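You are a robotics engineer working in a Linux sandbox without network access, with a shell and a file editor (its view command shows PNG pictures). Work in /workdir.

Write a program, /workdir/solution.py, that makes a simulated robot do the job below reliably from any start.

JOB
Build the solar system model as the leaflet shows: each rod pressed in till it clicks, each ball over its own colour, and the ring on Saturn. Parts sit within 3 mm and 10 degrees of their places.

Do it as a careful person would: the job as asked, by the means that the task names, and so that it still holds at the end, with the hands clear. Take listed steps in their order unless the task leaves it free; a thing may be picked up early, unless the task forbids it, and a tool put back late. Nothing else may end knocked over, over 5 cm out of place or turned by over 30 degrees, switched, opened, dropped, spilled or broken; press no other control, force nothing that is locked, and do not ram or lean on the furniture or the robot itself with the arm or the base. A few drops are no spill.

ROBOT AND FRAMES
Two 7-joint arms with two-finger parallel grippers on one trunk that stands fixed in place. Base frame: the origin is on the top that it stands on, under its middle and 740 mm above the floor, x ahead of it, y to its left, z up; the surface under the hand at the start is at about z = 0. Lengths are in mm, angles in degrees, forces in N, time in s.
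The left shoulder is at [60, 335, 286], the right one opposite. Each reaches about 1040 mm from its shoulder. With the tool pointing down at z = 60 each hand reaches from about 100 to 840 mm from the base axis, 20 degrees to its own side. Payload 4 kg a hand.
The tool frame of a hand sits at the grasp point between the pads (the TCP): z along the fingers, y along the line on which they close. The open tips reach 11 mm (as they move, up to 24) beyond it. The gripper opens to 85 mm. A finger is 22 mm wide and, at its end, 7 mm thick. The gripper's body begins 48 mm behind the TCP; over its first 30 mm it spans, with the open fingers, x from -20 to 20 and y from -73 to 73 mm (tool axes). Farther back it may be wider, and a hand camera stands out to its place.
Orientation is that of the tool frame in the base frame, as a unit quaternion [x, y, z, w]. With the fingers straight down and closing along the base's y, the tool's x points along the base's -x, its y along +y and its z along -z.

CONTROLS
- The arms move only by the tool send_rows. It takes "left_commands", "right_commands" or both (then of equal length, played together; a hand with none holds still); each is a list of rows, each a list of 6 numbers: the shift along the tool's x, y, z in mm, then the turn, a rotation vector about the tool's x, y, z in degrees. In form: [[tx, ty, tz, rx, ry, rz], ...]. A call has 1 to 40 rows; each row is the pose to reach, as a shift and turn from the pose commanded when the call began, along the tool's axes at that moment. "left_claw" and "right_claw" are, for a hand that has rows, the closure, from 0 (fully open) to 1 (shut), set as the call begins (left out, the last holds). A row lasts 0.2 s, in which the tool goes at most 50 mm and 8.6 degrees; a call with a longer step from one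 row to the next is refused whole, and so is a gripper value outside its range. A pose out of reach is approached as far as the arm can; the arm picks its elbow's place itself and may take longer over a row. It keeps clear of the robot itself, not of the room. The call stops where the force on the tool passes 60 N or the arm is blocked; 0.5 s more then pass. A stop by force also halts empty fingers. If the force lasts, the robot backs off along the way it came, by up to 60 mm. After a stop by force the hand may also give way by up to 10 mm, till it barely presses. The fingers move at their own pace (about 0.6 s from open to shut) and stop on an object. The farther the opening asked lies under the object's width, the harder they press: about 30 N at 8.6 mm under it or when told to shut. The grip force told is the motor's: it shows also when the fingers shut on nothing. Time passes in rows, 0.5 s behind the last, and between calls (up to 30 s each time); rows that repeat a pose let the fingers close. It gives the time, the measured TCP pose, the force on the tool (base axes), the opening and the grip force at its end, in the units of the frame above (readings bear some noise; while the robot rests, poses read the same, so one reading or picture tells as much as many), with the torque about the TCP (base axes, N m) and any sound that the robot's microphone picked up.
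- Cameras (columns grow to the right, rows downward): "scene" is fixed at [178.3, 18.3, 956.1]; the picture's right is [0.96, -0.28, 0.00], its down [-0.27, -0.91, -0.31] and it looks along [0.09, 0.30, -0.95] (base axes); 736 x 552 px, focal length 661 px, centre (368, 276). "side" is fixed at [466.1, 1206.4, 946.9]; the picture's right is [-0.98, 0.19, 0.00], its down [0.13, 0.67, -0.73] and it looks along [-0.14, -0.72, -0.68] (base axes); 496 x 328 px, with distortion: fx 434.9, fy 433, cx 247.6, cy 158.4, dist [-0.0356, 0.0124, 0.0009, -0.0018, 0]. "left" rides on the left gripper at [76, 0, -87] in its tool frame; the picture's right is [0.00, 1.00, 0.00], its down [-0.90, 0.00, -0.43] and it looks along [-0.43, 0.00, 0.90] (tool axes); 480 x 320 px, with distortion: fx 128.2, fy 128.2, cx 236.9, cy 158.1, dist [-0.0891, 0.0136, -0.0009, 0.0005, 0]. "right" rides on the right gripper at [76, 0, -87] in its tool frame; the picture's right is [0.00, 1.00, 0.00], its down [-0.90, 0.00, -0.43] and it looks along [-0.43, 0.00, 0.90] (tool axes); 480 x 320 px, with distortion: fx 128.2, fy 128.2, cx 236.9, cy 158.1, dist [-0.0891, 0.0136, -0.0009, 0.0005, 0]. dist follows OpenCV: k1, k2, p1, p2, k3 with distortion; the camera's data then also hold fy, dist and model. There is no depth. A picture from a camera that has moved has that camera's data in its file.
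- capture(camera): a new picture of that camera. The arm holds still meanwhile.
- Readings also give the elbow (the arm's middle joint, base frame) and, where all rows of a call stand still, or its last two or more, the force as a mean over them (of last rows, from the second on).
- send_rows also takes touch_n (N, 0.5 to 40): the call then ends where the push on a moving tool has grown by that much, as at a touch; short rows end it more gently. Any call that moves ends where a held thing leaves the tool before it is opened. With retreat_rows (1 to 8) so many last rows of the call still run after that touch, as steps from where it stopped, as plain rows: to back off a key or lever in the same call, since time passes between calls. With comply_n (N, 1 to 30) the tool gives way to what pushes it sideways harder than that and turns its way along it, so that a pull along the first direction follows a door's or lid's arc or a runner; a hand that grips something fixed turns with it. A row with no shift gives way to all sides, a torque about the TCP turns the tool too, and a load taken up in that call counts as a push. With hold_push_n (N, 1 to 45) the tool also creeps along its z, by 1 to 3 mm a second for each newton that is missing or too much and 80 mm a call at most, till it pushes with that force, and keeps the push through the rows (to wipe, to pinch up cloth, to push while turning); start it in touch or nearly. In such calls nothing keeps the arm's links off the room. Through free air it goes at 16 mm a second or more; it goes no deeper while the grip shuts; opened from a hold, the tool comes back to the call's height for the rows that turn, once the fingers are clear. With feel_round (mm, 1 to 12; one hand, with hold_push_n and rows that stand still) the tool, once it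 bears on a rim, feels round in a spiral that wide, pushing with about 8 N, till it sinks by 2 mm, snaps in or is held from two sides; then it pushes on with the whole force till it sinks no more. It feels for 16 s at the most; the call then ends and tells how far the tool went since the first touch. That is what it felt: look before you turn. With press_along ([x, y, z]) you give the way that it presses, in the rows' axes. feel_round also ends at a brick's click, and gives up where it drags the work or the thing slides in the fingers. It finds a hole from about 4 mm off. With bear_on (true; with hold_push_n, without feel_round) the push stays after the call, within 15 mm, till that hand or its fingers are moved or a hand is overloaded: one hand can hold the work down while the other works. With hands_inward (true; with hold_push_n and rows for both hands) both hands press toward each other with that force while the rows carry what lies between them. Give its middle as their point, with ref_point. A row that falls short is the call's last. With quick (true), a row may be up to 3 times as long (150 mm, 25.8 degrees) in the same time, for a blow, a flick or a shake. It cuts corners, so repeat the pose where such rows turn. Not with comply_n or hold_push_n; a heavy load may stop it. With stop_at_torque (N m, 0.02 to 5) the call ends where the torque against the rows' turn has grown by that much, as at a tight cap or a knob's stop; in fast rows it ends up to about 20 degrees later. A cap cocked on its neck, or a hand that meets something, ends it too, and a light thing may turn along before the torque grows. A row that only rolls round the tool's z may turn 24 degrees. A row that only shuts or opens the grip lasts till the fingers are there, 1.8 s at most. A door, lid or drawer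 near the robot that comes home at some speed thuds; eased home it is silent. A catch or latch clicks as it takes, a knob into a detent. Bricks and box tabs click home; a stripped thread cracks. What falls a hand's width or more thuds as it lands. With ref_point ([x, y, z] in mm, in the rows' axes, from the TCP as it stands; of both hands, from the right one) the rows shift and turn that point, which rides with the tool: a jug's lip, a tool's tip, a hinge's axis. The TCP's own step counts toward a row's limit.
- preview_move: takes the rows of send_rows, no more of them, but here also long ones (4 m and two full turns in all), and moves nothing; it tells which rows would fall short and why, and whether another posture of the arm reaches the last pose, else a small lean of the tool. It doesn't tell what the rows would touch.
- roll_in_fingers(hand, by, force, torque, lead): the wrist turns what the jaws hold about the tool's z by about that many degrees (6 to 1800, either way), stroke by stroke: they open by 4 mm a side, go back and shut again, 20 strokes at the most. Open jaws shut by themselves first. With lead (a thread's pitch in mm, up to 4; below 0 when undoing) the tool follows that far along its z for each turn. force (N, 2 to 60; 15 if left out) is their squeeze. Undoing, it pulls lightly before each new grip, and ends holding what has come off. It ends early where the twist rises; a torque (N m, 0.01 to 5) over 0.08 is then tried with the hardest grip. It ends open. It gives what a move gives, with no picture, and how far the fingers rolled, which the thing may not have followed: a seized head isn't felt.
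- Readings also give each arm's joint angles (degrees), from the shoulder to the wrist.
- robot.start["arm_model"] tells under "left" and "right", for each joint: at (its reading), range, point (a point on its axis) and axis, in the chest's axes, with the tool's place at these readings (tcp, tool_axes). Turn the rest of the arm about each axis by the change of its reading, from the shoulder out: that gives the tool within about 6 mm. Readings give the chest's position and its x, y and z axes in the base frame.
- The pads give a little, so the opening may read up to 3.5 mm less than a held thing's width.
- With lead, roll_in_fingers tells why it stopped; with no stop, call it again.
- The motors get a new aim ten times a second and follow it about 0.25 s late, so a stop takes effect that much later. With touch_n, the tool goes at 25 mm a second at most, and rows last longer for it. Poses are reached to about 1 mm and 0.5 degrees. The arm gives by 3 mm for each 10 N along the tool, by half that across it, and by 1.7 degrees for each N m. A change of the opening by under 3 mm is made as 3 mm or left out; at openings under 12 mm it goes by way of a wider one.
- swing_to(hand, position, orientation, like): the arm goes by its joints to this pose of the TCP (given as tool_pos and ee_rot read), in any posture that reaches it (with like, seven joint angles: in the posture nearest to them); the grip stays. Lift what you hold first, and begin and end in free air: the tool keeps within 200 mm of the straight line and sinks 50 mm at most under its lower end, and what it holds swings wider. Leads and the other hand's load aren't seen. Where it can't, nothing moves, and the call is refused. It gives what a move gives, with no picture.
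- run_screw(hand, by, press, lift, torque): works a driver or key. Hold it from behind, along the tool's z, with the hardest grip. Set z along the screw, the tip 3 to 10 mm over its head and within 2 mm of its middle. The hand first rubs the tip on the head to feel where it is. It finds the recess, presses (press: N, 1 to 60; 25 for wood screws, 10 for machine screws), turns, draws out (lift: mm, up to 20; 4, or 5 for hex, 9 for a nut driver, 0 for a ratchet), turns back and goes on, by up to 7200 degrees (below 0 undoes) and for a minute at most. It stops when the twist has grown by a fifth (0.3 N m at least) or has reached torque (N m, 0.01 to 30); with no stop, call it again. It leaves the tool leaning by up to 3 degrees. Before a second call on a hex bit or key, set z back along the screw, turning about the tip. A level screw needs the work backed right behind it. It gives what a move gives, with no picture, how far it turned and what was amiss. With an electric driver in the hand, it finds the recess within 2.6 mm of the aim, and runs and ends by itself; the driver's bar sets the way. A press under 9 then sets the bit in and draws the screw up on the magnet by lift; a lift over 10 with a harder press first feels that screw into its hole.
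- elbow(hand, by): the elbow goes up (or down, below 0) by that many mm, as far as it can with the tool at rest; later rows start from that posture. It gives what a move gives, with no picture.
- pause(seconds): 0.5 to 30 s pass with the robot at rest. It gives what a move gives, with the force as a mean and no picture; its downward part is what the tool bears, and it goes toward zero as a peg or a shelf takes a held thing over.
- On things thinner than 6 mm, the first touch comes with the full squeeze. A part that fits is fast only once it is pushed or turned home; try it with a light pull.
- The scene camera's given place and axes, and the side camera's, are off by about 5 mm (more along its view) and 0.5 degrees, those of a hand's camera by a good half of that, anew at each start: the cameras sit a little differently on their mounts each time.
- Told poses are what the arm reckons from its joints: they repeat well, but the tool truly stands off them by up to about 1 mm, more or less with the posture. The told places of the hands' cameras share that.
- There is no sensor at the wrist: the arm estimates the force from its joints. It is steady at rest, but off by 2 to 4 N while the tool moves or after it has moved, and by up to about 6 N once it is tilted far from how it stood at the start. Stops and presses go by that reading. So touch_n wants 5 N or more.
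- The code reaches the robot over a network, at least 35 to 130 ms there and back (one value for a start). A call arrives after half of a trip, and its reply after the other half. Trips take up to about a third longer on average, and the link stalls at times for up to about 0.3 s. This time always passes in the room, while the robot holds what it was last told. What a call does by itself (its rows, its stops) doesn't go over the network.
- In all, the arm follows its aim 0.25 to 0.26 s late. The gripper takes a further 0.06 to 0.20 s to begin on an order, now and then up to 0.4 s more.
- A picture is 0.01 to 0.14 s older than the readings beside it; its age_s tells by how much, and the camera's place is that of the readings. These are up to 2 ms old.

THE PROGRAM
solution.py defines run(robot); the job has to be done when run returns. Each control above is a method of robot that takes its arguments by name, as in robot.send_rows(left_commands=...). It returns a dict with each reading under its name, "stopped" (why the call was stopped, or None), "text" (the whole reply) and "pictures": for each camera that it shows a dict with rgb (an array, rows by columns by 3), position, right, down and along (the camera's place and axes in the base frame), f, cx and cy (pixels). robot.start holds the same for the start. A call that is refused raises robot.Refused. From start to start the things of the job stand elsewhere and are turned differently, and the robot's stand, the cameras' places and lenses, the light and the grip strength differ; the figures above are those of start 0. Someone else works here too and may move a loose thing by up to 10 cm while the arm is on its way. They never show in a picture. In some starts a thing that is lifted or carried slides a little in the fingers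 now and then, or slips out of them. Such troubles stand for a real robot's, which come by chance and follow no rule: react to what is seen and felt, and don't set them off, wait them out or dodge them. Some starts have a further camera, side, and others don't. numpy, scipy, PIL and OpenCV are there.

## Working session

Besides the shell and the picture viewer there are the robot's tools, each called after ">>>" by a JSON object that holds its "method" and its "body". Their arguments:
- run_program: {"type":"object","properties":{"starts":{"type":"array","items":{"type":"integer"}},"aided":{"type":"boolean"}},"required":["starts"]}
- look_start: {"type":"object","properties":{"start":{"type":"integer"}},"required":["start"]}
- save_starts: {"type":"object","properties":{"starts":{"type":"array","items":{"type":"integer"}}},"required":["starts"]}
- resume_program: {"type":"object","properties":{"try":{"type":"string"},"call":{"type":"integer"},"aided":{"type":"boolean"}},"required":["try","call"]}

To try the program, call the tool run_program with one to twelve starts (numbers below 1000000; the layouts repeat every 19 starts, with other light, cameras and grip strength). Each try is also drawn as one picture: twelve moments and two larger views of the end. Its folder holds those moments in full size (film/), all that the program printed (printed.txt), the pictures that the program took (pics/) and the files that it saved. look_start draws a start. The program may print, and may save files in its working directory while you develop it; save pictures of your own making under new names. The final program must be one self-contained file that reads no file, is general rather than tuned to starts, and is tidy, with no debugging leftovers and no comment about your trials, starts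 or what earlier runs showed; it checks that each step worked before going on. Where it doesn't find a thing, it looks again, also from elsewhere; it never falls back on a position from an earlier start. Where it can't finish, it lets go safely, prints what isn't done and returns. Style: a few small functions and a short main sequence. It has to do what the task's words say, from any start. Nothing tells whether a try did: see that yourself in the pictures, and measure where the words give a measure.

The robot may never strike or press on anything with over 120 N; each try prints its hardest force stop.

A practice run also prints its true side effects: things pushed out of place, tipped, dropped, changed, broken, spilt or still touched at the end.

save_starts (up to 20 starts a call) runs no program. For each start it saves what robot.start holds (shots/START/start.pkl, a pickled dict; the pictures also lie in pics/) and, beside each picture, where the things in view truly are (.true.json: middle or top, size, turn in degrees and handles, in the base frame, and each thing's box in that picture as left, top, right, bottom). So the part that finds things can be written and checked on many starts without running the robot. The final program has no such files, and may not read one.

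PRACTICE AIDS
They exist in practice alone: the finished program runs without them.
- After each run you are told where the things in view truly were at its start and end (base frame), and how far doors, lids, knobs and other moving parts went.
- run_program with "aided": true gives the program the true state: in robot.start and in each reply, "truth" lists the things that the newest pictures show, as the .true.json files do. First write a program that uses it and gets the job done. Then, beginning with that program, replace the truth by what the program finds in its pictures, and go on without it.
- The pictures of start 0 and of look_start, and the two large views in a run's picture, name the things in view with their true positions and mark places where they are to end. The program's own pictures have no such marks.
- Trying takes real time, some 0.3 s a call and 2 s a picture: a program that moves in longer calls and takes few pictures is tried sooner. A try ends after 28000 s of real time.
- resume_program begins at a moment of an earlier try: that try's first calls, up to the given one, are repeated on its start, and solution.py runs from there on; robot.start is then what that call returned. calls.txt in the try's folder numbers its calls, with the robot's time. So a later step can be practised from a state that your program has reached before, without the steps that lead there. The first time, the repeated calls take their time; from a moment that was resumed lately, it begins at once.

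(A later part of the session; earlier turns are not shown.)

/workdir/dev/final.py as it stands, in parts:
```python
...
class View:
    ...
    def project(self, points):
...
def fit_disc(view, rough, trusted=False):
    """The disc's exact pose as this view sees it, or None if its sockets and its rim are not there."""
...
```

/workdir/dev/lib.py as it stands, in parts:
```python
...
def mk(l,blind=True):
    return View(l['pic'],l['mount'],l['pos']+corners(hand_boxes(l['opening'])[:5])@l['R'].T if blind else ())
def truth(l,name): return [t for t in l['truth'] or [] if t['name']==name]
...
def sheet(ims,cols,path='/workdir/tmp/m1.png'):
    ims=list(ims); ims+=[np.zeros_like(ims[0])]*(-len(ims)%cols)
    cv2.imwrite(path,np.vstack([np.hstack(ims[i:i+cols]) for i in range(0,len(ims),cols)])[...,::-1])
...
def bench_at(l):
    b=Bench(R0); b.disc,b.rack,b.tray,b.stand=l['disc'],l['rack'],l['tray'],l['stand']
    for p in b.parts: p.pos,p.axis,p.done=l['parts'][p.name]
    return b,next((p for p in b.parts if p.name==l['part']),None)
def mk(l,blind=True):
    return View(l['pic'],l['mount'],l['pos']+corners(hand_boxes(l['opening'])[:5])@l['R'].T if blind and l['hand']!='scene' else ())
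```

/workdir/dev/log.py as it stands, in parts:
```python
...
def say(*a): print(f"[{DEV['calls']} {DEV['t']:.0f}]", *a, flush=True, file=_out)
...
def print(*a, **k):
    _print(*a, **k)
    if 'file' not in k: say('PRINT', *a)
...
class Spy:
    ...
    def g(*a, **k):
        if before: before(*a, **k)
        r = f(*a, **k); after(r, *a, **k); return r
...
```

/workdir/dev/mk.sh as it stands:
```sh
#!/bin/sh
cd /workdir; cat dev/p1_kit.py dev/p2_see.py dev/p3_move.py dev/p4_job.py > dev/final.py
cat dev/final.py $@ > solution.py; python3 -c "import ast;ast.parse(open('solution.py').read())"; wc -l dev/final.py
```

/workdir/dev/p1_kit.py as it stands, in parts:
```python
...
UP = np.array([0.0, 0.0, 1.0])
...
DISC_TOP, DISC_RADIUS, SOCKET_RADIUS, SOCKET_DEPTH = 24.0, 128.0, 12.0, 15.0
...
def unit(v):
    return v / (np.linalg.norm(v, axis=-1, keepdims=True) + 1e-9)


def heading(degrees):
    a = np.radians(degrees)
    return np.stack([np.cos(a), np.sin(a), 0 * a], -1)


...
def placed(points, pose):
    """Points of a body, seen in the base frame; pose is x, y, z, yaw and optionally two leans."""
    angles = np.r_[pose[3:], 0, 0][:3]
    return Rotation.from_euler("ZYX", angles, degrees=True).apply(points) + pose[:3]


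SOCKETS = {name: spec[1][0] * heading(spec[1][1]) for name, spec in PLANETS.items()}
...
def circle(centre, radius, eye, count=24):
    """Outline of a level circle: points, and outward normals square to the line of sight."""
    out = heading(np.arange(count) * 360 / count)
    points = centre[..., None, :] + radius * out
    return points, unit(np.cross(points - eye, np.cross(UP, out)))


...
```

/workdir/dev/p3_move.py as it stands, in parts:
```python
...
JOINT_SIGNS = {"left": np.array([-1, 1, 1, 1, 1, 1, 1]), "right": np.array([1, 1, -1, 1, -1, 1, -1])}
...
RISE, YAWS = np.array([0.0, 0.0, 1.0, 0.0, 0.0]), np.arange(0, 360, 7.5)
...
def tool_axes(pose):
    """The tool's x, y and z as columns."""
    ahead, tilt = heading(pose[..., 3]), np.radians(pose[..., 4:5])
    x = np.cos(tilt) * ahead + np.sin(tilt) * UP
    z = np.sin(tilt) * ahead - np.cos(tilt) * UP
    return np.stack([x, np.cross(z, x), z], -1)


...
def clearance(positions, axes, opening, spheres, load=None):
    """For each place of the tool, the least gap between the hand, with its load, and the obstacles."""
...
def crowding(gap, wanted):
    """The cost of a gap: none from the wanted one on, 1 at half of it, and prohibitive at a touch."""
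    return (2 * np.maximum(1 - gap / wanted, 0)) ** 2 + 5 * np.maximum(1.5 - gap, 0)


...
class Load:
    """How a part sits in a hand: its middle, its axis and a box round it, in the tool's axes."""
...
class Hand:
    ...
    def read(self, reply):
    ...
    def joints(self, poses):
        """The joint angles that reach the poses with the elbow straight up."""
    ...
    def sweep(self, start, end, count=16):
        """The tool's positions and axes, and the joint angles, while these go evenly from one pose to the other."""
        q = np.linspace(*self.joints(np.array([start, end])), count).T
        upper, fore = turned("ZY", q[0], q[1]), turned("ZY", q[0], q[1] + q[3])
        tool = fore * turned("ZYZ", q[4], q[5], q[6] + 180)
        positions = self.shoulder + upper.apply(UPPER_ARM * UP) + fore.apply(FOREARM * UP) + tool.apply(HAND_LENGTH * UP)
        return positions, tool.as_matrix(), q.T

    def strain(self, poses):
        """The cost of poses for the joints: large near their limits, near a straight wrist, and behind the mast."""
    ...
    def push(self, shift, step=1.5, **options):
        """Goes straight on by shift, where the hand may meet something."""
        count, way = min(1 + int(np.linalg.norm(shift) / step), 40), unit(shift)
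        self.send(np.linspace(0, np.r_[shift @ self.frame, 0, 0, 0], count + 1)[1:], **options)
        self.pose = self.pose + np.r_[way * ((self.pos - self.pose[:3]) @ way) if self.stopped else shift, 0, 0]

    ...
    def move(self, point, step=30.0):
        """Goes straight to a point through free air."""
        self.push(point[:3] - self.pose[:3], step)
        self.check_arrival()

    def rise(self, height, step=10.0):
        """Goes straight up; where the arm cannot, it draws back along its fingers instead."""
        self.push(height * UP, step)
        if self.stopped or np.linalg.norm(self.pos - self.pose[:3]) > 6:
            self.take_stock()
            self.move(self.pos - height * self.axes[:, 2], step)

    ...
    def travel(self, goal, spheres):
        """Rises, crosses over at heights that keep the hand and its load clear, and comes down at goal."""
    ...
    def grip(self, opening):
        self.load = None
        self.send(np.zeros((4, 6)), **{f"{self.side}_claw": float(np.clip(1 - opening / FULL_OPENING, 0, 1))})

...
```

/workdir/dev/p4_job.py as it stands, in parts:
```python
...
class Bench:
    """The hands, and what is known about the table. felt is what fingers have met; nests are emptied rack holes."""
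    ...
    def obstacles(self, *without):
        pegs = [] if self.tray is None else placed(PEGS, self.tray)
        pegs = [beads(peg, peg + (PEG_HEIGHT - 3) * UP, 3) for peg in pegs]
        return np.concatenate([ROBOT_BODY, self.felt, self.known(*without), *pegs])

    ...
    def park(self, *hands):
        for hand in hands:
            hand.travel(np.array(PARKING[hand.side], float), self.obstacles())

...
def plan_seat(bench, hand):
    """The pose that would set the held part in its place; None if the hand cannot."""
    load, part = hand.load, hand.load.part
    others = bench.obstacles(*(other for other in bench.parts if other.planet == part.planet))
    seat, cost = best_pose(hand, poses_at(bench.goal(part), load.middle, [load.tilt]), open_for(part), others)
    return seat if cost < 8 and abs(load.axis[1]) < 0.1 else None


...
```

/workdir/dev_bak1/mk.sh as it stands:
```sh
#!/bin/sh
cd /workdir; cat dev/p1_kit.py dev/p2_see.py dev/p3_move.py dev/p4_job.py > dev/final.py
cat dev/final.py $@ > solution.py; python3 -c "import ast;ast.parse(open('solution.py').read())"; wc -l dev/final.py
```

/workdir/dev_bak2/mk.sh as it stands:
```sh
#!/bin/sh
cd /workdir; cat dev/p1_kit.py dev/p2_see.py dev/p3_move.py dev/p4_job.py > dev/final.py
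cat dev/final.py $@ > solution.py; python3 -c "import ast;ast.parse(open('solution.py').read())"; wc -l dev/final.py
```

```bash
cd /workdir; cat > dev/x_sw.py <<'E'

def _run(robot):
    b = Bench(robot); b.park(*b.hands.values())
    L, R = b.hands['left'], b.hands['right']
    def sw(h, goal):
        goal = np.array(goal, float); P, A, Q = h.sweep(h.pose, goal)
        t0 = robot.pause(seconds=0.5)['t']
        dev = np.linalg.norm(np.cross(P - P[0], unit(P[-1] - P[0])), axis=1).max()
        try:
            r = robot.swing_to(hand=h.side, position=goal[:3].tolist(), orientation=Rotation.from_matrix(A[-1]).as_quat().tolist(), like=(Q[-1] * JOINT_SIGNS[h.side]).tolist())
            h.read(r); h.pose, h.frame = goal, tool_axes(goal)
            say(h.side, goal, 'dq', Q[-1] - Q[0], f'len {np.linalg.norm(np.diff(P, axis=0), axis=1).sum():.0f} dev {dev:.0f} dt {r["t"] - t0:.1f}', 'qerr', np.abs(np.array(r[h.side + '_joint angles']) - Q[-1] * JOINT_SIGNS[h.side]).max().round(1))
        except robot.Refused as e:
            say(h.side, goal, 'REFUSED', e)
            rel = np.r_[(goal[:3] - h.pose[:3]) @ h.frame, Rotation.from_matrix(h.frame.T @ A[-1]).as_rotvec(degrees=True)]
            robot.preview_move(**{h.side + '_commands': [(rel * k / 4).tolist() for k in (1, 2, 3, 4)]})
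    L.grip(32)
    sw(L, (330, 400, 300, 0, -20)); sw(L, (150, 215, 260, 307.5, -20)); sw(L, (45.8, 206.8, 200, 262.5, -20))
    for z in (200, 150, 120, 99):
        L.move(np.r_[L.pose[:2], z]); sw(L, (149.4, 214.9, z + 10, 307.5, -20)); sw(L, (45.8, 206.8, z, 262.5, -20))
    L.move(np.r_[L.pose[:2], 260])
    sw(L, (530, 540, 300, 105, -20)); sw(L, (45.8, 206.8, 260, 262.5, -20))
    sw(L, (320, 127, 270, 330, -20)); sw(L, (530, 540, 300, 105, -20)); sw(L, (530, 540, 300, 0, -20)); sw(L, (400, 600, 300, 0, 20))
    b.park(L)
    sw(R, (315, 375, 230, 60, 30)); sw(R, (55, 98, 230, 217, 30)); sw(R, (315, 375, 230, 60, 30));  sw(R, (55, 98, 230, 120, 30)); sw(R, (220, 140, 230, 0, 30))
E
sh dev/mk.sh dev/log.py dev/x_sw.py
```

```text
1197 dev/final.py
```

>>> {"method": "run_program", "body": {"starts": [9], "aided": true}}

```text
start 9: the program ran to its end; ended at 147 s after 53 calls; force stops 0; side effects: none; picture: runs/021_start9/film.png
truly, at the start (base frame, mm): orbit disc middle [325.0, 307.0, 12.0], turned -128.0 degrees; sun ball middle [217.0, 139.0, 39.0], turned -135.0 degrees; mercury ball middle [140.0, 143.0, 23.0], turned -120.0 degrees; venus ball middle [20.0, 169.0, 25.0], turned -135.0 degrees; earth ball middle [166.0, 88.0, 26.0], turned -135.0 degrees; mars ball middle [123.0, 243.0, 24.0], turned -157.0 degrees; jupiter ball middle [115.0, 37.0, 35.0], turned -135.0 degrees; saturn ball middle [55.0, 98.0, 30.0], turned -135.0 degrees; uranus ball middle [157.0, 199.0, 28.0], turned -135.0 degrees; neptune ball middle [46.0, 209.0, 28.0], turned -135.0 degrees; planet ring middle [562.0, 435.0, 17.0], turned 135.0 degrees; long rod middle [460.0, 467.0, 57.0], turned 135.0 degrees; medium rod middle [417.0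, 509.0, 46.0], turned 135.0 degrees; medium rod middle [453.0, 544.0, 46.0], turned 135.0 degrees; medium rod middle [488.0, 580.0, 46.0], turned 135.0 degrees; short rod middle [375.0, 552.0, 35.0], turned 135.0 degrees
truly, at the end (base frame, mm): orbit disc middle [325.0, 307.0, 12.0], turned -128.0 degrees; sun ball middle [217.0, 139.0, 39.0], turned -135.0 degrees; mercury ball middle [140.0, 143.0, 23.0], turned -120.0 degrees; venus ball middle [20.0, 169.0, 25.0], turned -135.0 degrees; earth ball middle [166.0, 88.0, 26.0], turned -135.0 degrees; mars ball middle [123.0, 243.0, 24.0], turned -157.0 degrees; jupiter ball middle [115.0, 37.0, 35.0], turned -135.0 degrees; saturn ball middle [55.0, 98.0, 30.0], turned -135.0 degrees; uranus ball middle [157.0, 199.0, 28.0], turned -135.0 degrees; neptune ball middle [46.0, 209.0, 28.0], turned -135.0 degrees; planet ring middle [562.0, 435.0, 17.0], turned 135.0 degrees; long rod middle [460.0, 467.0, 57.0], turned 135.0 degrees; medium rod middle [417.0, 509.0, 46.0], turned 135.0 degrees; medium rod middle [453.0, 544.0, 46.0], turned 135.0 degrees; medium rod middle [488.0, 580.0, 46.0], turned 135.0 degrees; short rod middle [375.0, 552.0, 35.0], turned 135.0 degrees
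end 110 s real, cpu 1
```

```bash
cd /workdir; cut -c1-330 $(ls -d runs/021*)/trace.txt
```

```text
[5 21] left [330. 400. 300.   0. -20.] dq [-43.7  -1.2   0.   10.8   3.3  10.2   5.7] len 272 dev 29 dt 2.7 qerr 1.3
[7 26] left [150.  215.  260.  307.5 -20. ] dq [-62.7 -14.1  -0.   23.9  -3.5  -9.5  -9.5] len 283 dev 47 dt 3.6 qerr 4.4
[9 30] left [ 45.8 206.8 200.  262.5 -20. ] dq [-44.    3.2  -0.   10.5   0.4 -13.7   0.8] len 124 dev 12 dt 2.9 qerr 27.2
[12 34] left [149.4 214.9 210.  307.5 -20. ] dq [43.9  1.6 -0.  -4.1 -0.4  2.5 -0.9] len 107 dev 10 dt 2.1 qerr 6.5
[14 38] left [ 45.8 206.8 200.  262.5 -20. ] dq [-43.9  -1.6  -0.    4.1   0.4  -2.5   0.9] len 107 dev 10 dt 2.8 qerr 28.6
[17 42] left [149.4 214.9 160.  307.5 -20. ] dq [43.9  0.8 -0.  -4.2 -0.5  3.4 -0.8] len 107 dev 10 dt 2.1 qerr 3.4
[19 46] left [ 45.8 206.8 150.  262.5 -20. ] dq [-43.9  -0.8  -0.    4.2   0.5  -3.4   0.8] len 107 dev 10 dt 2.8 qerr 2.3
[22 51] left [149.4 214.9 130.  307.5 -20. ] dq [43.9  0.1 -0.  -4.2 -0.5  4.1 -0.7] len 107 dev 10 dt 2.8 qerr 1.5
[24 55] left [ 45.8 206.8 120.  262.5 -20. ] dq [-43.9  -0.1  -0.    4.2   0.5  -4.1   0.7] len 107 dev 10 dt 2.7 qerr 2.9
[27 60] left [149.4 214.9 109.  307.5 -20. ] dq [43.9 -0.3 -0.  -4.2 -0.6  4.5 -0.6] len 107 dev 10 dt 2.7 qerr 1.7
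[29 64] left [ 45.8 206.8  99.  262.5 -20. ] dq [-43.9   0.3  -0.    4.2   0.6  -4.5   0.6] len 107 dev 10 dt 2.7 qerr 3.5
[32 73] left [530. 540. 300. 105. -20.] dq [131.6  38.2   0.  -58.7 -19.    7.6 -69. ] len 816 dev 228 dt 6.6 qerr 1.5
[34 81] left [ 45.8 206.8 260.  262.5 -20. ] dq [-131.6  -38.2   -0.    58.7   19.    -7.6   69. ] len 816 dev 228 dt 6.5 qerr 6.2
[36 85] left [320. 127. 270. 330. -20.] dq [ 60.3  25.8  -0.  -32.9  -2.5   7.   -6.7] len 316 dev 57 dt 3.3 qerr 1.2
[38 90] left [530. 540. 300. 105. -20.] dq [ 71.4  12.4   0.  -25.8 -16.5   0.7 -62.4] len 498 dev 77 dt 4.0 qerr 0.6
[40 97] left [530. 540. 300.   0. -20.] dq [-15.2  12.1   0.  -22.3  25.8  21.9  89.4] len 17 dev 0 dt 5.3 qerr 0.6
[42 102] left [400. 600. 300.   0.  20.] dq [ 29.  -36.8   0.   58.9 -24.8 -53.2  35.8] len 147 dev 13 dt 3.5 qerr 1.2
[45 109] right [315. 375. 230.  60.  30.] dq [ 18.3  49.6   0.  -46.4  -9.  -32.3  17.9] len 519 dev 53 dt 3.2 qerr 1.4
[47 119] right [ 55.  98. 230. 217.  30.] dq [   4.4   -8.7    0.    16.8   27.8   44.7 -161.1] len 391 dev 39 dt 8.9 qerr 3.9
[49 129] right [315. 375. 230.  60.  30.] dq [ -4.4   8.7   0.  -16.8 -27.8 -44.7 161.1] len 391 dev 39 dt 8.8 qerr 1.3
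[51 136] right [ 55.  98. 230. 120.  30.] dq [  3.5 -36.1   0.   61.   47.9 -12.3 -91.1] len 384 dev 22 dt 5.4 qerr 4.2
[53 147] right [220. 140. 230.   0.  30.] dq [ 13.   19.5   0.  -29.9 -72.7  30.9 179.2] len 202 dev 41 dt 9.8 qerr 1.7
[53 147] PRINT end 110 s real, cpu 1
```

```bash
cd /workdir; python3 - <<'E'
s=open('dev/x_sw.py').read()
s=s[:s.index("    L.grip(32)")]+'''    def q(h, tag): r = robot.pause(seconds=0.5); say(tag, h.pos, np.array(r[h.side + '_joint angles']) * JOINT_SIGNS[h.side], 'model', h.joints(h.pose[None])[0], r[h.side + '_elbow'])
    L.grip(47)
    sw(L, (330, 400, 300, 0, -20)); sw(L, (150, 215, 260, 307.5, -20)); sw(L, (45.8, 206.8, 120, 262.5, -20)); q(L, 'above')
    L.move(np.r_[L.pose[:2], 84]); q(L, '84')
    L.push(-41 * UP, step=4, touch_n=8); q(L, '43')
    L.move(np.r_[L.pose[:2], 39], step=2); L.grip(0); q(L, 'grip')
    L.rise(30); q(L, 'rise'); L.rise(30, 30); q(L, 'rise')
    sw(L, (149.4, 214.9, 108.9, 307.5, -20)); q(L, 'after')
    sw(L, (70.3, 201.2, 101.3, 273.7, -20)); q(L, 'after')
    L.rise(45); q(L, 'rise'); L.rise(30, 30); q(L, 'rise')
    sw(L, (149.4, 214.9, 180, 307.5, -20)); q(L, 'after')
'''
open('dev/x_sw.py','w').write(s)
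E
sh dev/mk.sh dev/log.py dev/x_sw.py
```

```text
1197 dev/final.py
```

>>> {"method": "run_program", "body": {"starts": [9], "aided": true}}

```text
start 9: the program ran to its end; ended at 59 s after 37 calls; force stops 0; side effects: ss neptune is still touched; picture: runs/022_start9/film.png
truly, at the start (base frame, mm): orbit disc middle [325.0, 307.0, 12.0], turned -128.0 degrees; sun ball middle [217.0, 139.0, 39.0], turned -135.0 degrees; mercury ball middle [140.0, 143.0, 23.0], turned -120.0 degrees; venus ball middle [20.0, 169.0, 25.0], turned -135.0 degrees; earth ball middle [166.0, 88.0, 26.0], turned -135.0 degrees; mars ball middle [123.0, 243.0, 24.0], turned -157.0 degrees; jupiter ball middle [115.0, 37.0, 35.0], turned -135.0 degrees; saturn ball middle [55.0, 98.0, 30.0], turned -135.0 degrees; uranus ball middle [157.0, 199.0, 28.0], turned -135.0 degrees; neptune ball middle [46.0, 209.0, 28.0], turned -135.0 degrees; planet ring middle [562.0, 435.0, 17.0], turned 135.0 degrees; long rod middle [460.0, 467.0, 57.0], turned 135.0 degrees; medium rod middle [417.0, 509.0, 46.0], turned 135.0 degrees; medium rod middle [453.0, 544.0, 46.0], turned 135.0 degrees; medium rod middle [488.0, 580.0, 46.0], turned 135.0 degrees; short rod middle [375.0, 552.0, 35.0], turned 135.0 degrees
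truly, at the end (base frame, mm): orbit disc middle [325.0, 307.0, 12.0], turned -128.0 degrees; sun ball middle [217.0, 139.0, 39.0], turned -135.0 degrees; mercury ball middle [140.0, 143.0, 23.0], turned -120.0 degrees; venus ball middle [20.0, 169.0, 25.0], turned -135.0 degrees; earth ball middle [166.0, 88.0, 26.0], turned -135.0 degrees; mars ball middle [123.0, 243.0, 24.0], turned -157.0 degrees; jupiter ball middle [115.0, 37.0, 35.0], turned -135.0 degrees; saturn ball middle [55.0, 98.0, 30.0], turned -135.0 degrees; uranus ball middle [157.0, 199.0, 28.0], turned -135.0 degrees; neptune ball middle [46.0, 209.0, 163.0], turned -135.0 degrees; planet ring middle [562.0, 435.0, 17.0], turned 135.0 degrees; long rod middle [460.0, 467.0, 57.0], turned 135.0 degrees; medium rod middle [417.0, 509.0, 46.0], turned 135.0 degrees; medium rod middle [453.0, 544.0, 46.0], turned 135.0 degrees; medium rod middle [488.0, 580.0, 46.0], turned 135.0 degrees; short rod middle [375.0, 552.0, 35.0], turned 135.0 degrees
end 50 s real, cpu 1
```

```bash
cd /workdir; cut -c1-330 $(ls -d runs/022*)/trace.txt
```

```text
[5 21] left [330. 400. 300.   0. -20.] dq [-43.7  -1.2   0.   10.8   3.3  10.2   5.7] len 272 dev 29 dt 2.8 qerr 0.9
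[7 26] left [150.  215.  260.  307.5 -20. ] dq [-62.7 -14.1  -0.   23.9  -3.5  -9.5  -9.5] len 283 dev 47 dt 3.5 qerr 1.7
[9 30] left [ 45.8 206.8 120.  262.5 -20. ] dq [-44.   16.1  -0.   18.9   0.4 -34.9   0.7] len 181 dev 21 dt 2.7 qerr 3.4
[10 31] above [ 45.9 207.  120. ] [-93.4  13.4  -3.4 141.5   1.1  45.2  -0.3] model [-96.9  13.8  -0.  140.8   0.3  45.4   0.4] [60.0, 233.0, 695.0]
[12 33] 84 [ 45.6 206.5  83.4] [-94.   21.   -3.3 144.3   2.2  34.6  -1.8] model [-96.9  21.3  -0.  143.5   0.4  35.2   0.3] [54.9, 178.9, 678.8]
[14 37] 43 [ 46.  206.   43.2] [-52.5  55.6 -68.7 144.8  58.5  53.  -75.1] model [-96.9  30.8  -0.  145.6   0.6  23.6   0.1] [276.9, 62.9, 528.2]
[17 41] grip [ 46.  206.4  39.3] [-49.7  72.1 -83.8 144.9  63.1  71.  -88.5] model [-96.9  31.7  -0.  145.8   0.6  22.5   0.1] [326.0, 33.0, 422.0]
[19 44] rise [ 45.9 207.3  69.5] [-47.8  68.2 -90.1 143.8  55.7  73.  -85.7] model [-96.9  24.7  -0.  144.4   0.4  30.9   0.2] [329.9, 50.1, 447.9]
[21 46] rise [ 45.6 207.3  99. ] [-45.4  64.8 -96.1 141.9  48.7  75.6 -82.7] model [-96.9  18.   -0.  142.5   0.3  39.5   0.3] [334.8, 70.0, 471.0]
[22 47] left [149.4 214.9 108.9 307.5 -20. ] REFUSED it found no way there; nothing moved
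[23 47]    ! every row is in reach
[24 48] after [ 45.6 207.3  99. ] [-45.4  64.8 -96.1 141.9  48.7  75.6 -82.7] model [-96.9  18.   -0.  142.5   0.3  39.5   0.3] [334.8, 70.0, 471.0]
[25 49] left [ 70.3 201.2 101.3 273.7 -20. ] REFUSED it found no way there; nothing moved
[26 49]    ! every row is in reach
[27 51] after [ 45.6 207.3  99. ] [-45.4  64.8 -96.1 141.9  48.7  75.6 -82.7] model [-96.9  18.   -0.  142.5   0.3  39.5   0.3] [334.8, 70.0, 471.0]
[29 54] rise [ 45.8 207.1 144.2] [ -41.6   60.3 -104.3  138.    39.6   80.4  -78.4] model [-96.9   9.3  -0.  138.6   0.3  52.1   0.4] [340.1, 98.9, 500.1]
[31 56] rise [ 45.9 207.2 173.7] [ -39.4   58.2 -109.7  134.8   34.5   84.5  -76.5] model [-96.9   4.5  -0.  135.5   0.3  60.    0.5] [343.1, 115.9, 513.0]
[32 57] left [149.4 214.9 180.  307.5 -20. ] REFUSED it found no way there; nothing moved
[33 57]    ! every row is in reach
[34 58] after [ 45.9 207.2 173.7] [ -39.4   58.2 -109.7  134.8   34.5   84.5  -76.5] model [-96.9   4.5  -0.  135.5   0.3  60.    0.5] [343.1, 115.9, 513.0]
[34 58] PRINT end 50 s real, cpu 1
```

```bash
cd /workdir; cat > tmp/t1.py <<'E'
exec(open('dev/lib.py').read())
ls=L('020_start9')
sel=[l for l in ls if l['stage']=='carry' and l['hand']!='scene']
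ims=[]
for l in sel:
    if l['call'] in (646,652,1335,1399,1941,1942,1943) or (l['part']=='sun ball'):
        v=mk(l); d=l['disc']; print(l['call'],l['part'],l['hand'],l['pos'],fit_disc(v,d,True))
        im=np.array(l['pic']['rgb'])[...,:3].copy(); im=cv2.resize(im,None,fx=1.5,fy=1.5)
        for u in v.project(np.r_[placed(DISC_RADIUS*heading(np.arange(0,360,3)),d),placed(list(SOCKETS.values()),d)]): cv2.circle(im,tuple(np.int32(u*1.5).tolist()),1,(255,0,0),-1)
        ims.append(im)
sheet(ims[:4],2)
print([(l['call'],l['part'][:3]) for l in sel if l['call']>1300])
E
python3 tmp/t1.py
```

```text
646 venus ball right [518.8 318.6 155.1] None
652 venus ball right [529.  320.  155.1] [473.8 298.8  23.9 359.7   0.   -0. ]
1335 jupiter ball right [479.7 384.9 181.2] None
1399 jupiter ball right [479.8 383.3 181.9] None
1942 sun ball right [473.7 296.4 185. ] [473.7 298.5  24.1 359.5   0.    0. ]
[(1311, 'sat'), (1335, 'jup'), (1341, 'jup'), (1347, 'jup'), (1353, 'jup'), (1399, 'jup'), (1405, 'jup'), (1411, 'jup'), (1417, 'jup'), (1462, 'jup'), (1468, 'jup'), (1474, 'jup'), (1480, 'jup'), (1525, 'jup'), (1531, 'jup'), (1537, 'jup'), (1543, 'jup'), (1588, 'jup'), (1594, 'jup'), (1600, 'jup'), (1606, 'jup'), (1651, 'jup'), (1657, 'jup'), (1663, 'jup'), (1669, 'jup'), (1714, 'jup'), (1720, 'jup'), (1726, 'jup'), (1732, 'jup'), (1777, 'jup'), (1783, 'jup'), (1789, 'jup'), (1795, 'jup'), (1840, 'jup'), (1846, 'jup'), (1852, 'jup'), (1858, 'jup'), (1903, 'jup'), (1909, 'jup'), (1915, 'jup'), (1942, 'sun')]
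```

View /workdir/tmp/m1.png

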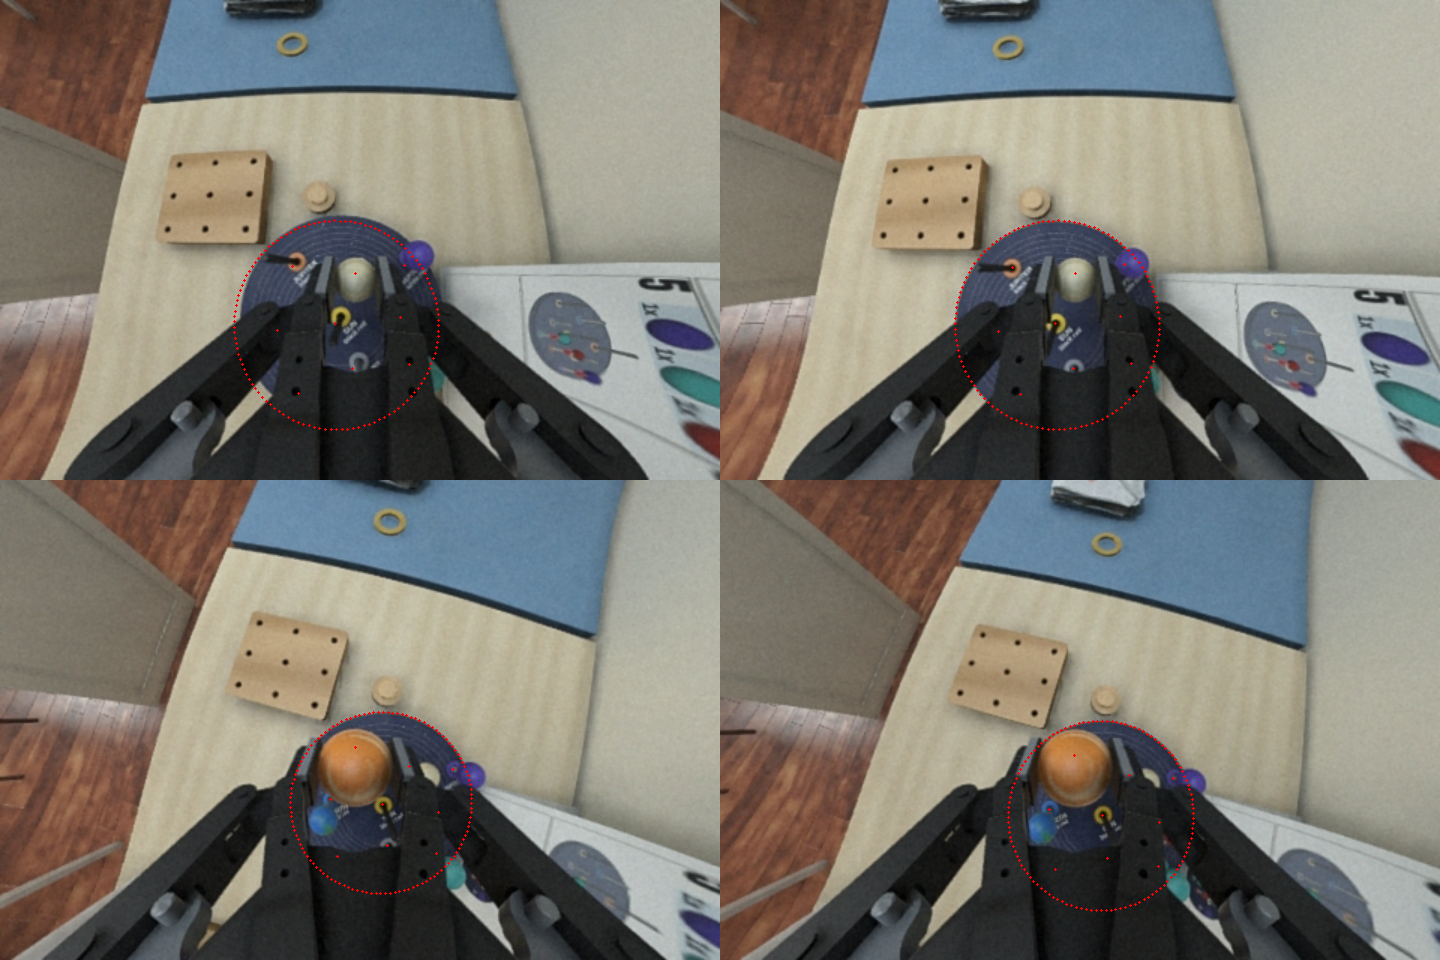

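```bash
cd /workdir; cat > tmp/t1.py <<'E'
exec(open('dev/lib.py').read())
ls=L('020_start9')
for l in ls:
    if 600<l['call']<660: print(l['call'],l['stage'],l['disc'],[(t['centre'],t['yaw'],t['tilt']) for t in truth(l,'orbit disc')])
l=[x for x in ls if x['call']<=643][-1]
b,p=bench_at(l); h=b.hands['right']
p.pos=np.array([19.5,169.1,24.8]); g=np.array([25,170.6,39,195,35]); h.load=Load(p,g[:3],tool_axes(g)); p.pos=None; h.opening=27.5
def sw(goal,stages=1):
    P,A,Q=h.sweep(h.pose,goal,16)
    print('swing',h.pose,goal); 
    c=clearance(P,A,32,b.obstacles(),h.load)
    for a in zip(P,Q,c): print('  ',*a)
    h.pose=goal
h.swing=sw; h.rise=lambda d,s=0:(print('rise',d),setattr(h,'pose',h.pose+d*RISE)); h.move=lambda g,**k:(print('move',g))
h.pose=g+30*RISE
h.travel(plan_seat(b,h)+(p.entry+40)*RISE,b.obstacles())
E
python3 tmp/t1.py; sed -n '631,648p' runs/020_start9/calls.txt | tr '\n' ';'
```

```text
604 confirm [463.4 296.6  24.  357.2] [([464.0, 297.0, 12.0], -2.0, 0)]
609 measure [463.4 296.6  24.  357.2] [([464.0, 297.0, 12.0], -2.0, 0)]
612 measure [463.4 296.6  24.  357.2] [([464.0, 297.0, 12.0], -2.0, 0)]
615 measure [463.4 296.6  24.  357.2] [([464.0, 297.0, 12.0], -2.0, 0)]
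626 carry [463.4 296.6  24.  357.2] [([464.0, 297.0, 12.0], -2.0, 0)]
631 confirm [463.6 296.9  24.  358.1] [([464.0, 297.0, 12.0], -2.0, 0)]
635 measure [463.6 296.9  24.  358.1] [([464.0, 297.0, 12.0], -2.0, 0)]
638 measure [463.6 296.9  24.  358.1] [([464.0, 297.0, 12.0], -2.0, 0)]
646 carry [463.6 296.9  24.  358.1] [([474.0, 298.0, 12.0], -1.0, 0)]
649 carry [463.6 296.9  24.  358.1] [([474.0, 298.0, 12.0], -1.0, 0)]
652 carry [473.8 297.7  24.  359. ] [([474.0, 298.0, 12.0], -1.0, 0)]
657 confirm [473.8 298.8  24.  359.7] [([474.0, 298.0, 12.0], -1.0, 0)]
swing [ 25.  170.6  69.  195.   35. ] [519.4 318.4 185.8  45.   35. ]
   [ 25.  170.6  69. ] [  76.1   53.5    0.    79.4   32.5   69.3 -136.7] 8.487095983758621
   [ 55.  184.1  63.5] [  74.9   53.3    0.    78.    29.5   67.  -126.2] -1.9018226264897748
   [ 86.  197.7  59.7] [  73.6   53.2    0.    76.7   26.5   64.8 -115.7] -9.839336652614591
   [118.  211.   57.7] [  72.4   53.1    0.    75.3   23.5   62.6 -105.3] -3.33403602851196
   [150.7 224.1  57.7] [ 71.2  52.9   0.   73.9  20.5  60.4 -94.8] 7.013751396630717
   [184.2 236.7  59.5] [ 69.9  52.8   0.   72.5  17.5  58.2 -84.3] 24.385617469284224
   [218.1 248.8  63.4] [ 68.7  52.7   0.   71.1  14.5  56.  -73.8] 38.688121116044954
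   [252.3 260.3  69.3] [ 67.5  52.6   0.   69.7  11.6  53.8 -63.4] 43.11774127022634
   [286.8 271.   77.2] [ 66.3  52.4   0.   68.3   8.6  51.6 -52.9] 14.880710396321817
   [321.3 280.9  87.1] [ 65.   52.3   0.   67.    5.6  49.4 -42.4] -0.8595005234756008
   [355.7 289.8  99. ] [ 63.8  52.2   0.   65.6   2.6  47.2 -31.9] -0.9865026680656177
   [389.7 297.8 112.8] [ 62.6  52.    0.   64.2  -0.4  45.  -21.4] 10.269464272355961
   [423.3 304.6 128.5] [ 61.4  51.9   0.   62.8  -3.4  42.8 -11. ] 9.081145819316927
   [456.2 310.4 146. ] [60.1 51.8  0.  61.4 -6.4 40.6 -0.5] 2.7068074024796056
   [488.3 315.  165.1] [58.9 51.6  0.  60.  -9.4 38.3 10. ] 31.566362717835368
   [519.4 318.4 185.8] [ 57.7  51.5   0.   58.7 -12.3  36.1  20.5] 60.74156320363387
move [519.4 318.4 155.8  45.   35. ]
631 1185.5 s capture;632 1187.5 s send_rows;633 1188.9 s send_rows;634 1196.7 s swing_to;635 1196.8 s capture;636 1198.1 s send_rows;637 1199.6 s swing_to;638 1199.7 s capture;639 1201.3 s swing_to;640 1204.2 s send_rows;641 1205.4 s send_rows;642 1207.2 s send_rows;643 1208.7 s send_rows;644 1217.4 s swing_to;645 1218.6 s send_rows;646 1218.8 s capture;647 1222.6 s send_rows;648 1225.9 s swing_to;
```

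```bash
cd /workdir; cat >> tmp/t1.py <<'E'
h.pose=g+30*RISE; goal=plan_seat(b,h)+(p.entry+40)*RISE; sp=b.obstacles()
for a in (0,30,60,100,150):
  for e in (0,30,60,100):
    ends=(h.pose+a*RISE,goal+e*RISE)
    legs = np.concatenate([np.linspace(low, high, 4)[1:] for low, high in zip((h.pose, goal), ends)])
    positions, axes, _ = h.sweep(*ends)
    gaps = clearance(np.r_[legs[:, :3], positions], np.r_[tool_axes(legs), axes], h.opening, sp, h.load)
    print(a,e,h.strain(legs),gaps.round().astype(int), (10*crowding(gaps,35).mean()).round(1))
E
python3 tmp/t1.py | tail -20
```

```text
0 0 [0.3 0.3 0.3 0.  0.  0. ] [ 8  8  8 31 31 31  8 -1 -8  0  0 20 37 39 12 -4 -4 -2  1 -4 17 31] 106.6
0 30 [0.3 0.3 0.3 0.  0.  0. ] [  8   8   8  41  51  61   8  -2 -10  -3   7  26  39  43  16   0  -2  10  10   3  32  61] 74.2
0 60 [0.3 0.3 0.3 0.  0.  0. ] [  8   8   8  51  71  89   8  -3 -12  -7   8  18  31  47  21   9   8  18  23  26  53  89] 75.5
0 100 [0.3 0.3 0.3 0.  0.  0. ] [  8   8   8  64  94 123   8  -4 -15 -11   0   8  20  42  37  31  20  33  47  61  87 123] 98.4
30 0 [0.3 0.3 0.3 0.  0.  0. ] [  8   8   8  31  31  31   8  -5 -15  -8   8  22  38  45  12  -3  -4   3   2  -4  18  31] 133.0
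30 30 [0.3 0.3 0.3 0.  0.  0. ] [  8   8   8  41  51  61   8  -5 -16 -10   1  14  29  49  17   2   2  12  12   6  33  61] 105.7
30 60 [0.3 0.3 0.3 0.  0.  0. ] [  8   8   8  51  71  89   8  -6 -17 -13  -5   7  22  45  29  19   9  21  27  31  55  89] 127.8
30 100 [0.3 0.3 0.3 0.  0.  0. ] [  8   8   8  64  94 123   8  -6 -19 -17 -14  -1  14  40  48  35  23  38  53  65  89 123] 169.2
60 0 [0.3 0.3 0.3 0.  0.  0. ] [  8   8   8  31  31  31   8  -5 -18 -14  -6  10  29  47  14  -3  -2   6   5  -4  19  31] 171.7
60 30 [0.3 0.3 0.3 0.  0.  0. ] [  8   8   8  41  51  61   8  -4 -19 -17 -12   4  22  46  27  14   3  14  15  10  34  61] 156.6
60 60 [0.3 0.3 0.3 0.  0.  0. ] [  8   8   8  51  71  89   8  -5 -20 -20 -17  -1  16  42  41  26  11  23  32  35  57  89] 181.9
60 100 [0.3 0.3 0.3 0.  0.  0. ] [  8   8   8  64  94 123   8  -5 -21 -23 -22  -7   9  40  58  38  30  44  59  69  91 123] 221.3
100 0 [0.3 0.3 0.3 0.  0.  0. ] [  8   8  -3  31  31  31  -3 -14 -21 -21 -18  -1  20  47  28  13  -1  11   8  -3  21  31] 254.2
100 30 [0.3 0.3 0.3 0.  0.  0. ] [  8   8  -3  41  51  61  -3 -14 -21 -21 -22  -5  15  44  43  22   6  18  21  16  37  61] 253.9
100 60 [0.3 0.3 0.3 0.  0.  0. ] [  8   8  -3  51  71  89  -3 -14 -20 -22 -25  -9  10  42  56  31  17  29  38  41  60  89] 272.8
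100 100 [0.3 0.3 0.3 0.  0.  0. ] [  8   8  -3  64  94 123  -3 -15 -20 -23 -30 -14   4  37  67  46  42  53  67  75  94 123] 300.0
150 0 [0.3 0.3 0.3 0.  0.  0. ] [  8  -3  -6  31  31  31  -6 -14 -24 -24 -29 -10  14  46  46  19   5  17  10   1  23  31] 330.5
150 30 [0.3 0.3 0.3 0.  0.  0. ] [  8  -3  -6  41  51  61  -6 -14 -25 -23 -32 -14   9  44  59  29  15  25  27  23  40  61] 343.9
150 60 [0.3 0.3 0.3 0.  0.  0. ] [  8  -3  -6  51  71  89  -6 -15 -26 -23 -34 -18   4  40  68  41  32  40  47  49  63  89] 358.8
150 100 [0.3 0.3 0.3 0.  0.  0. ] [  8  -3  -6  64  94 123  -6 -15 -27 -23 -36 -20   0  35  71  62  58  66  77  83  98 123] 375.1
```

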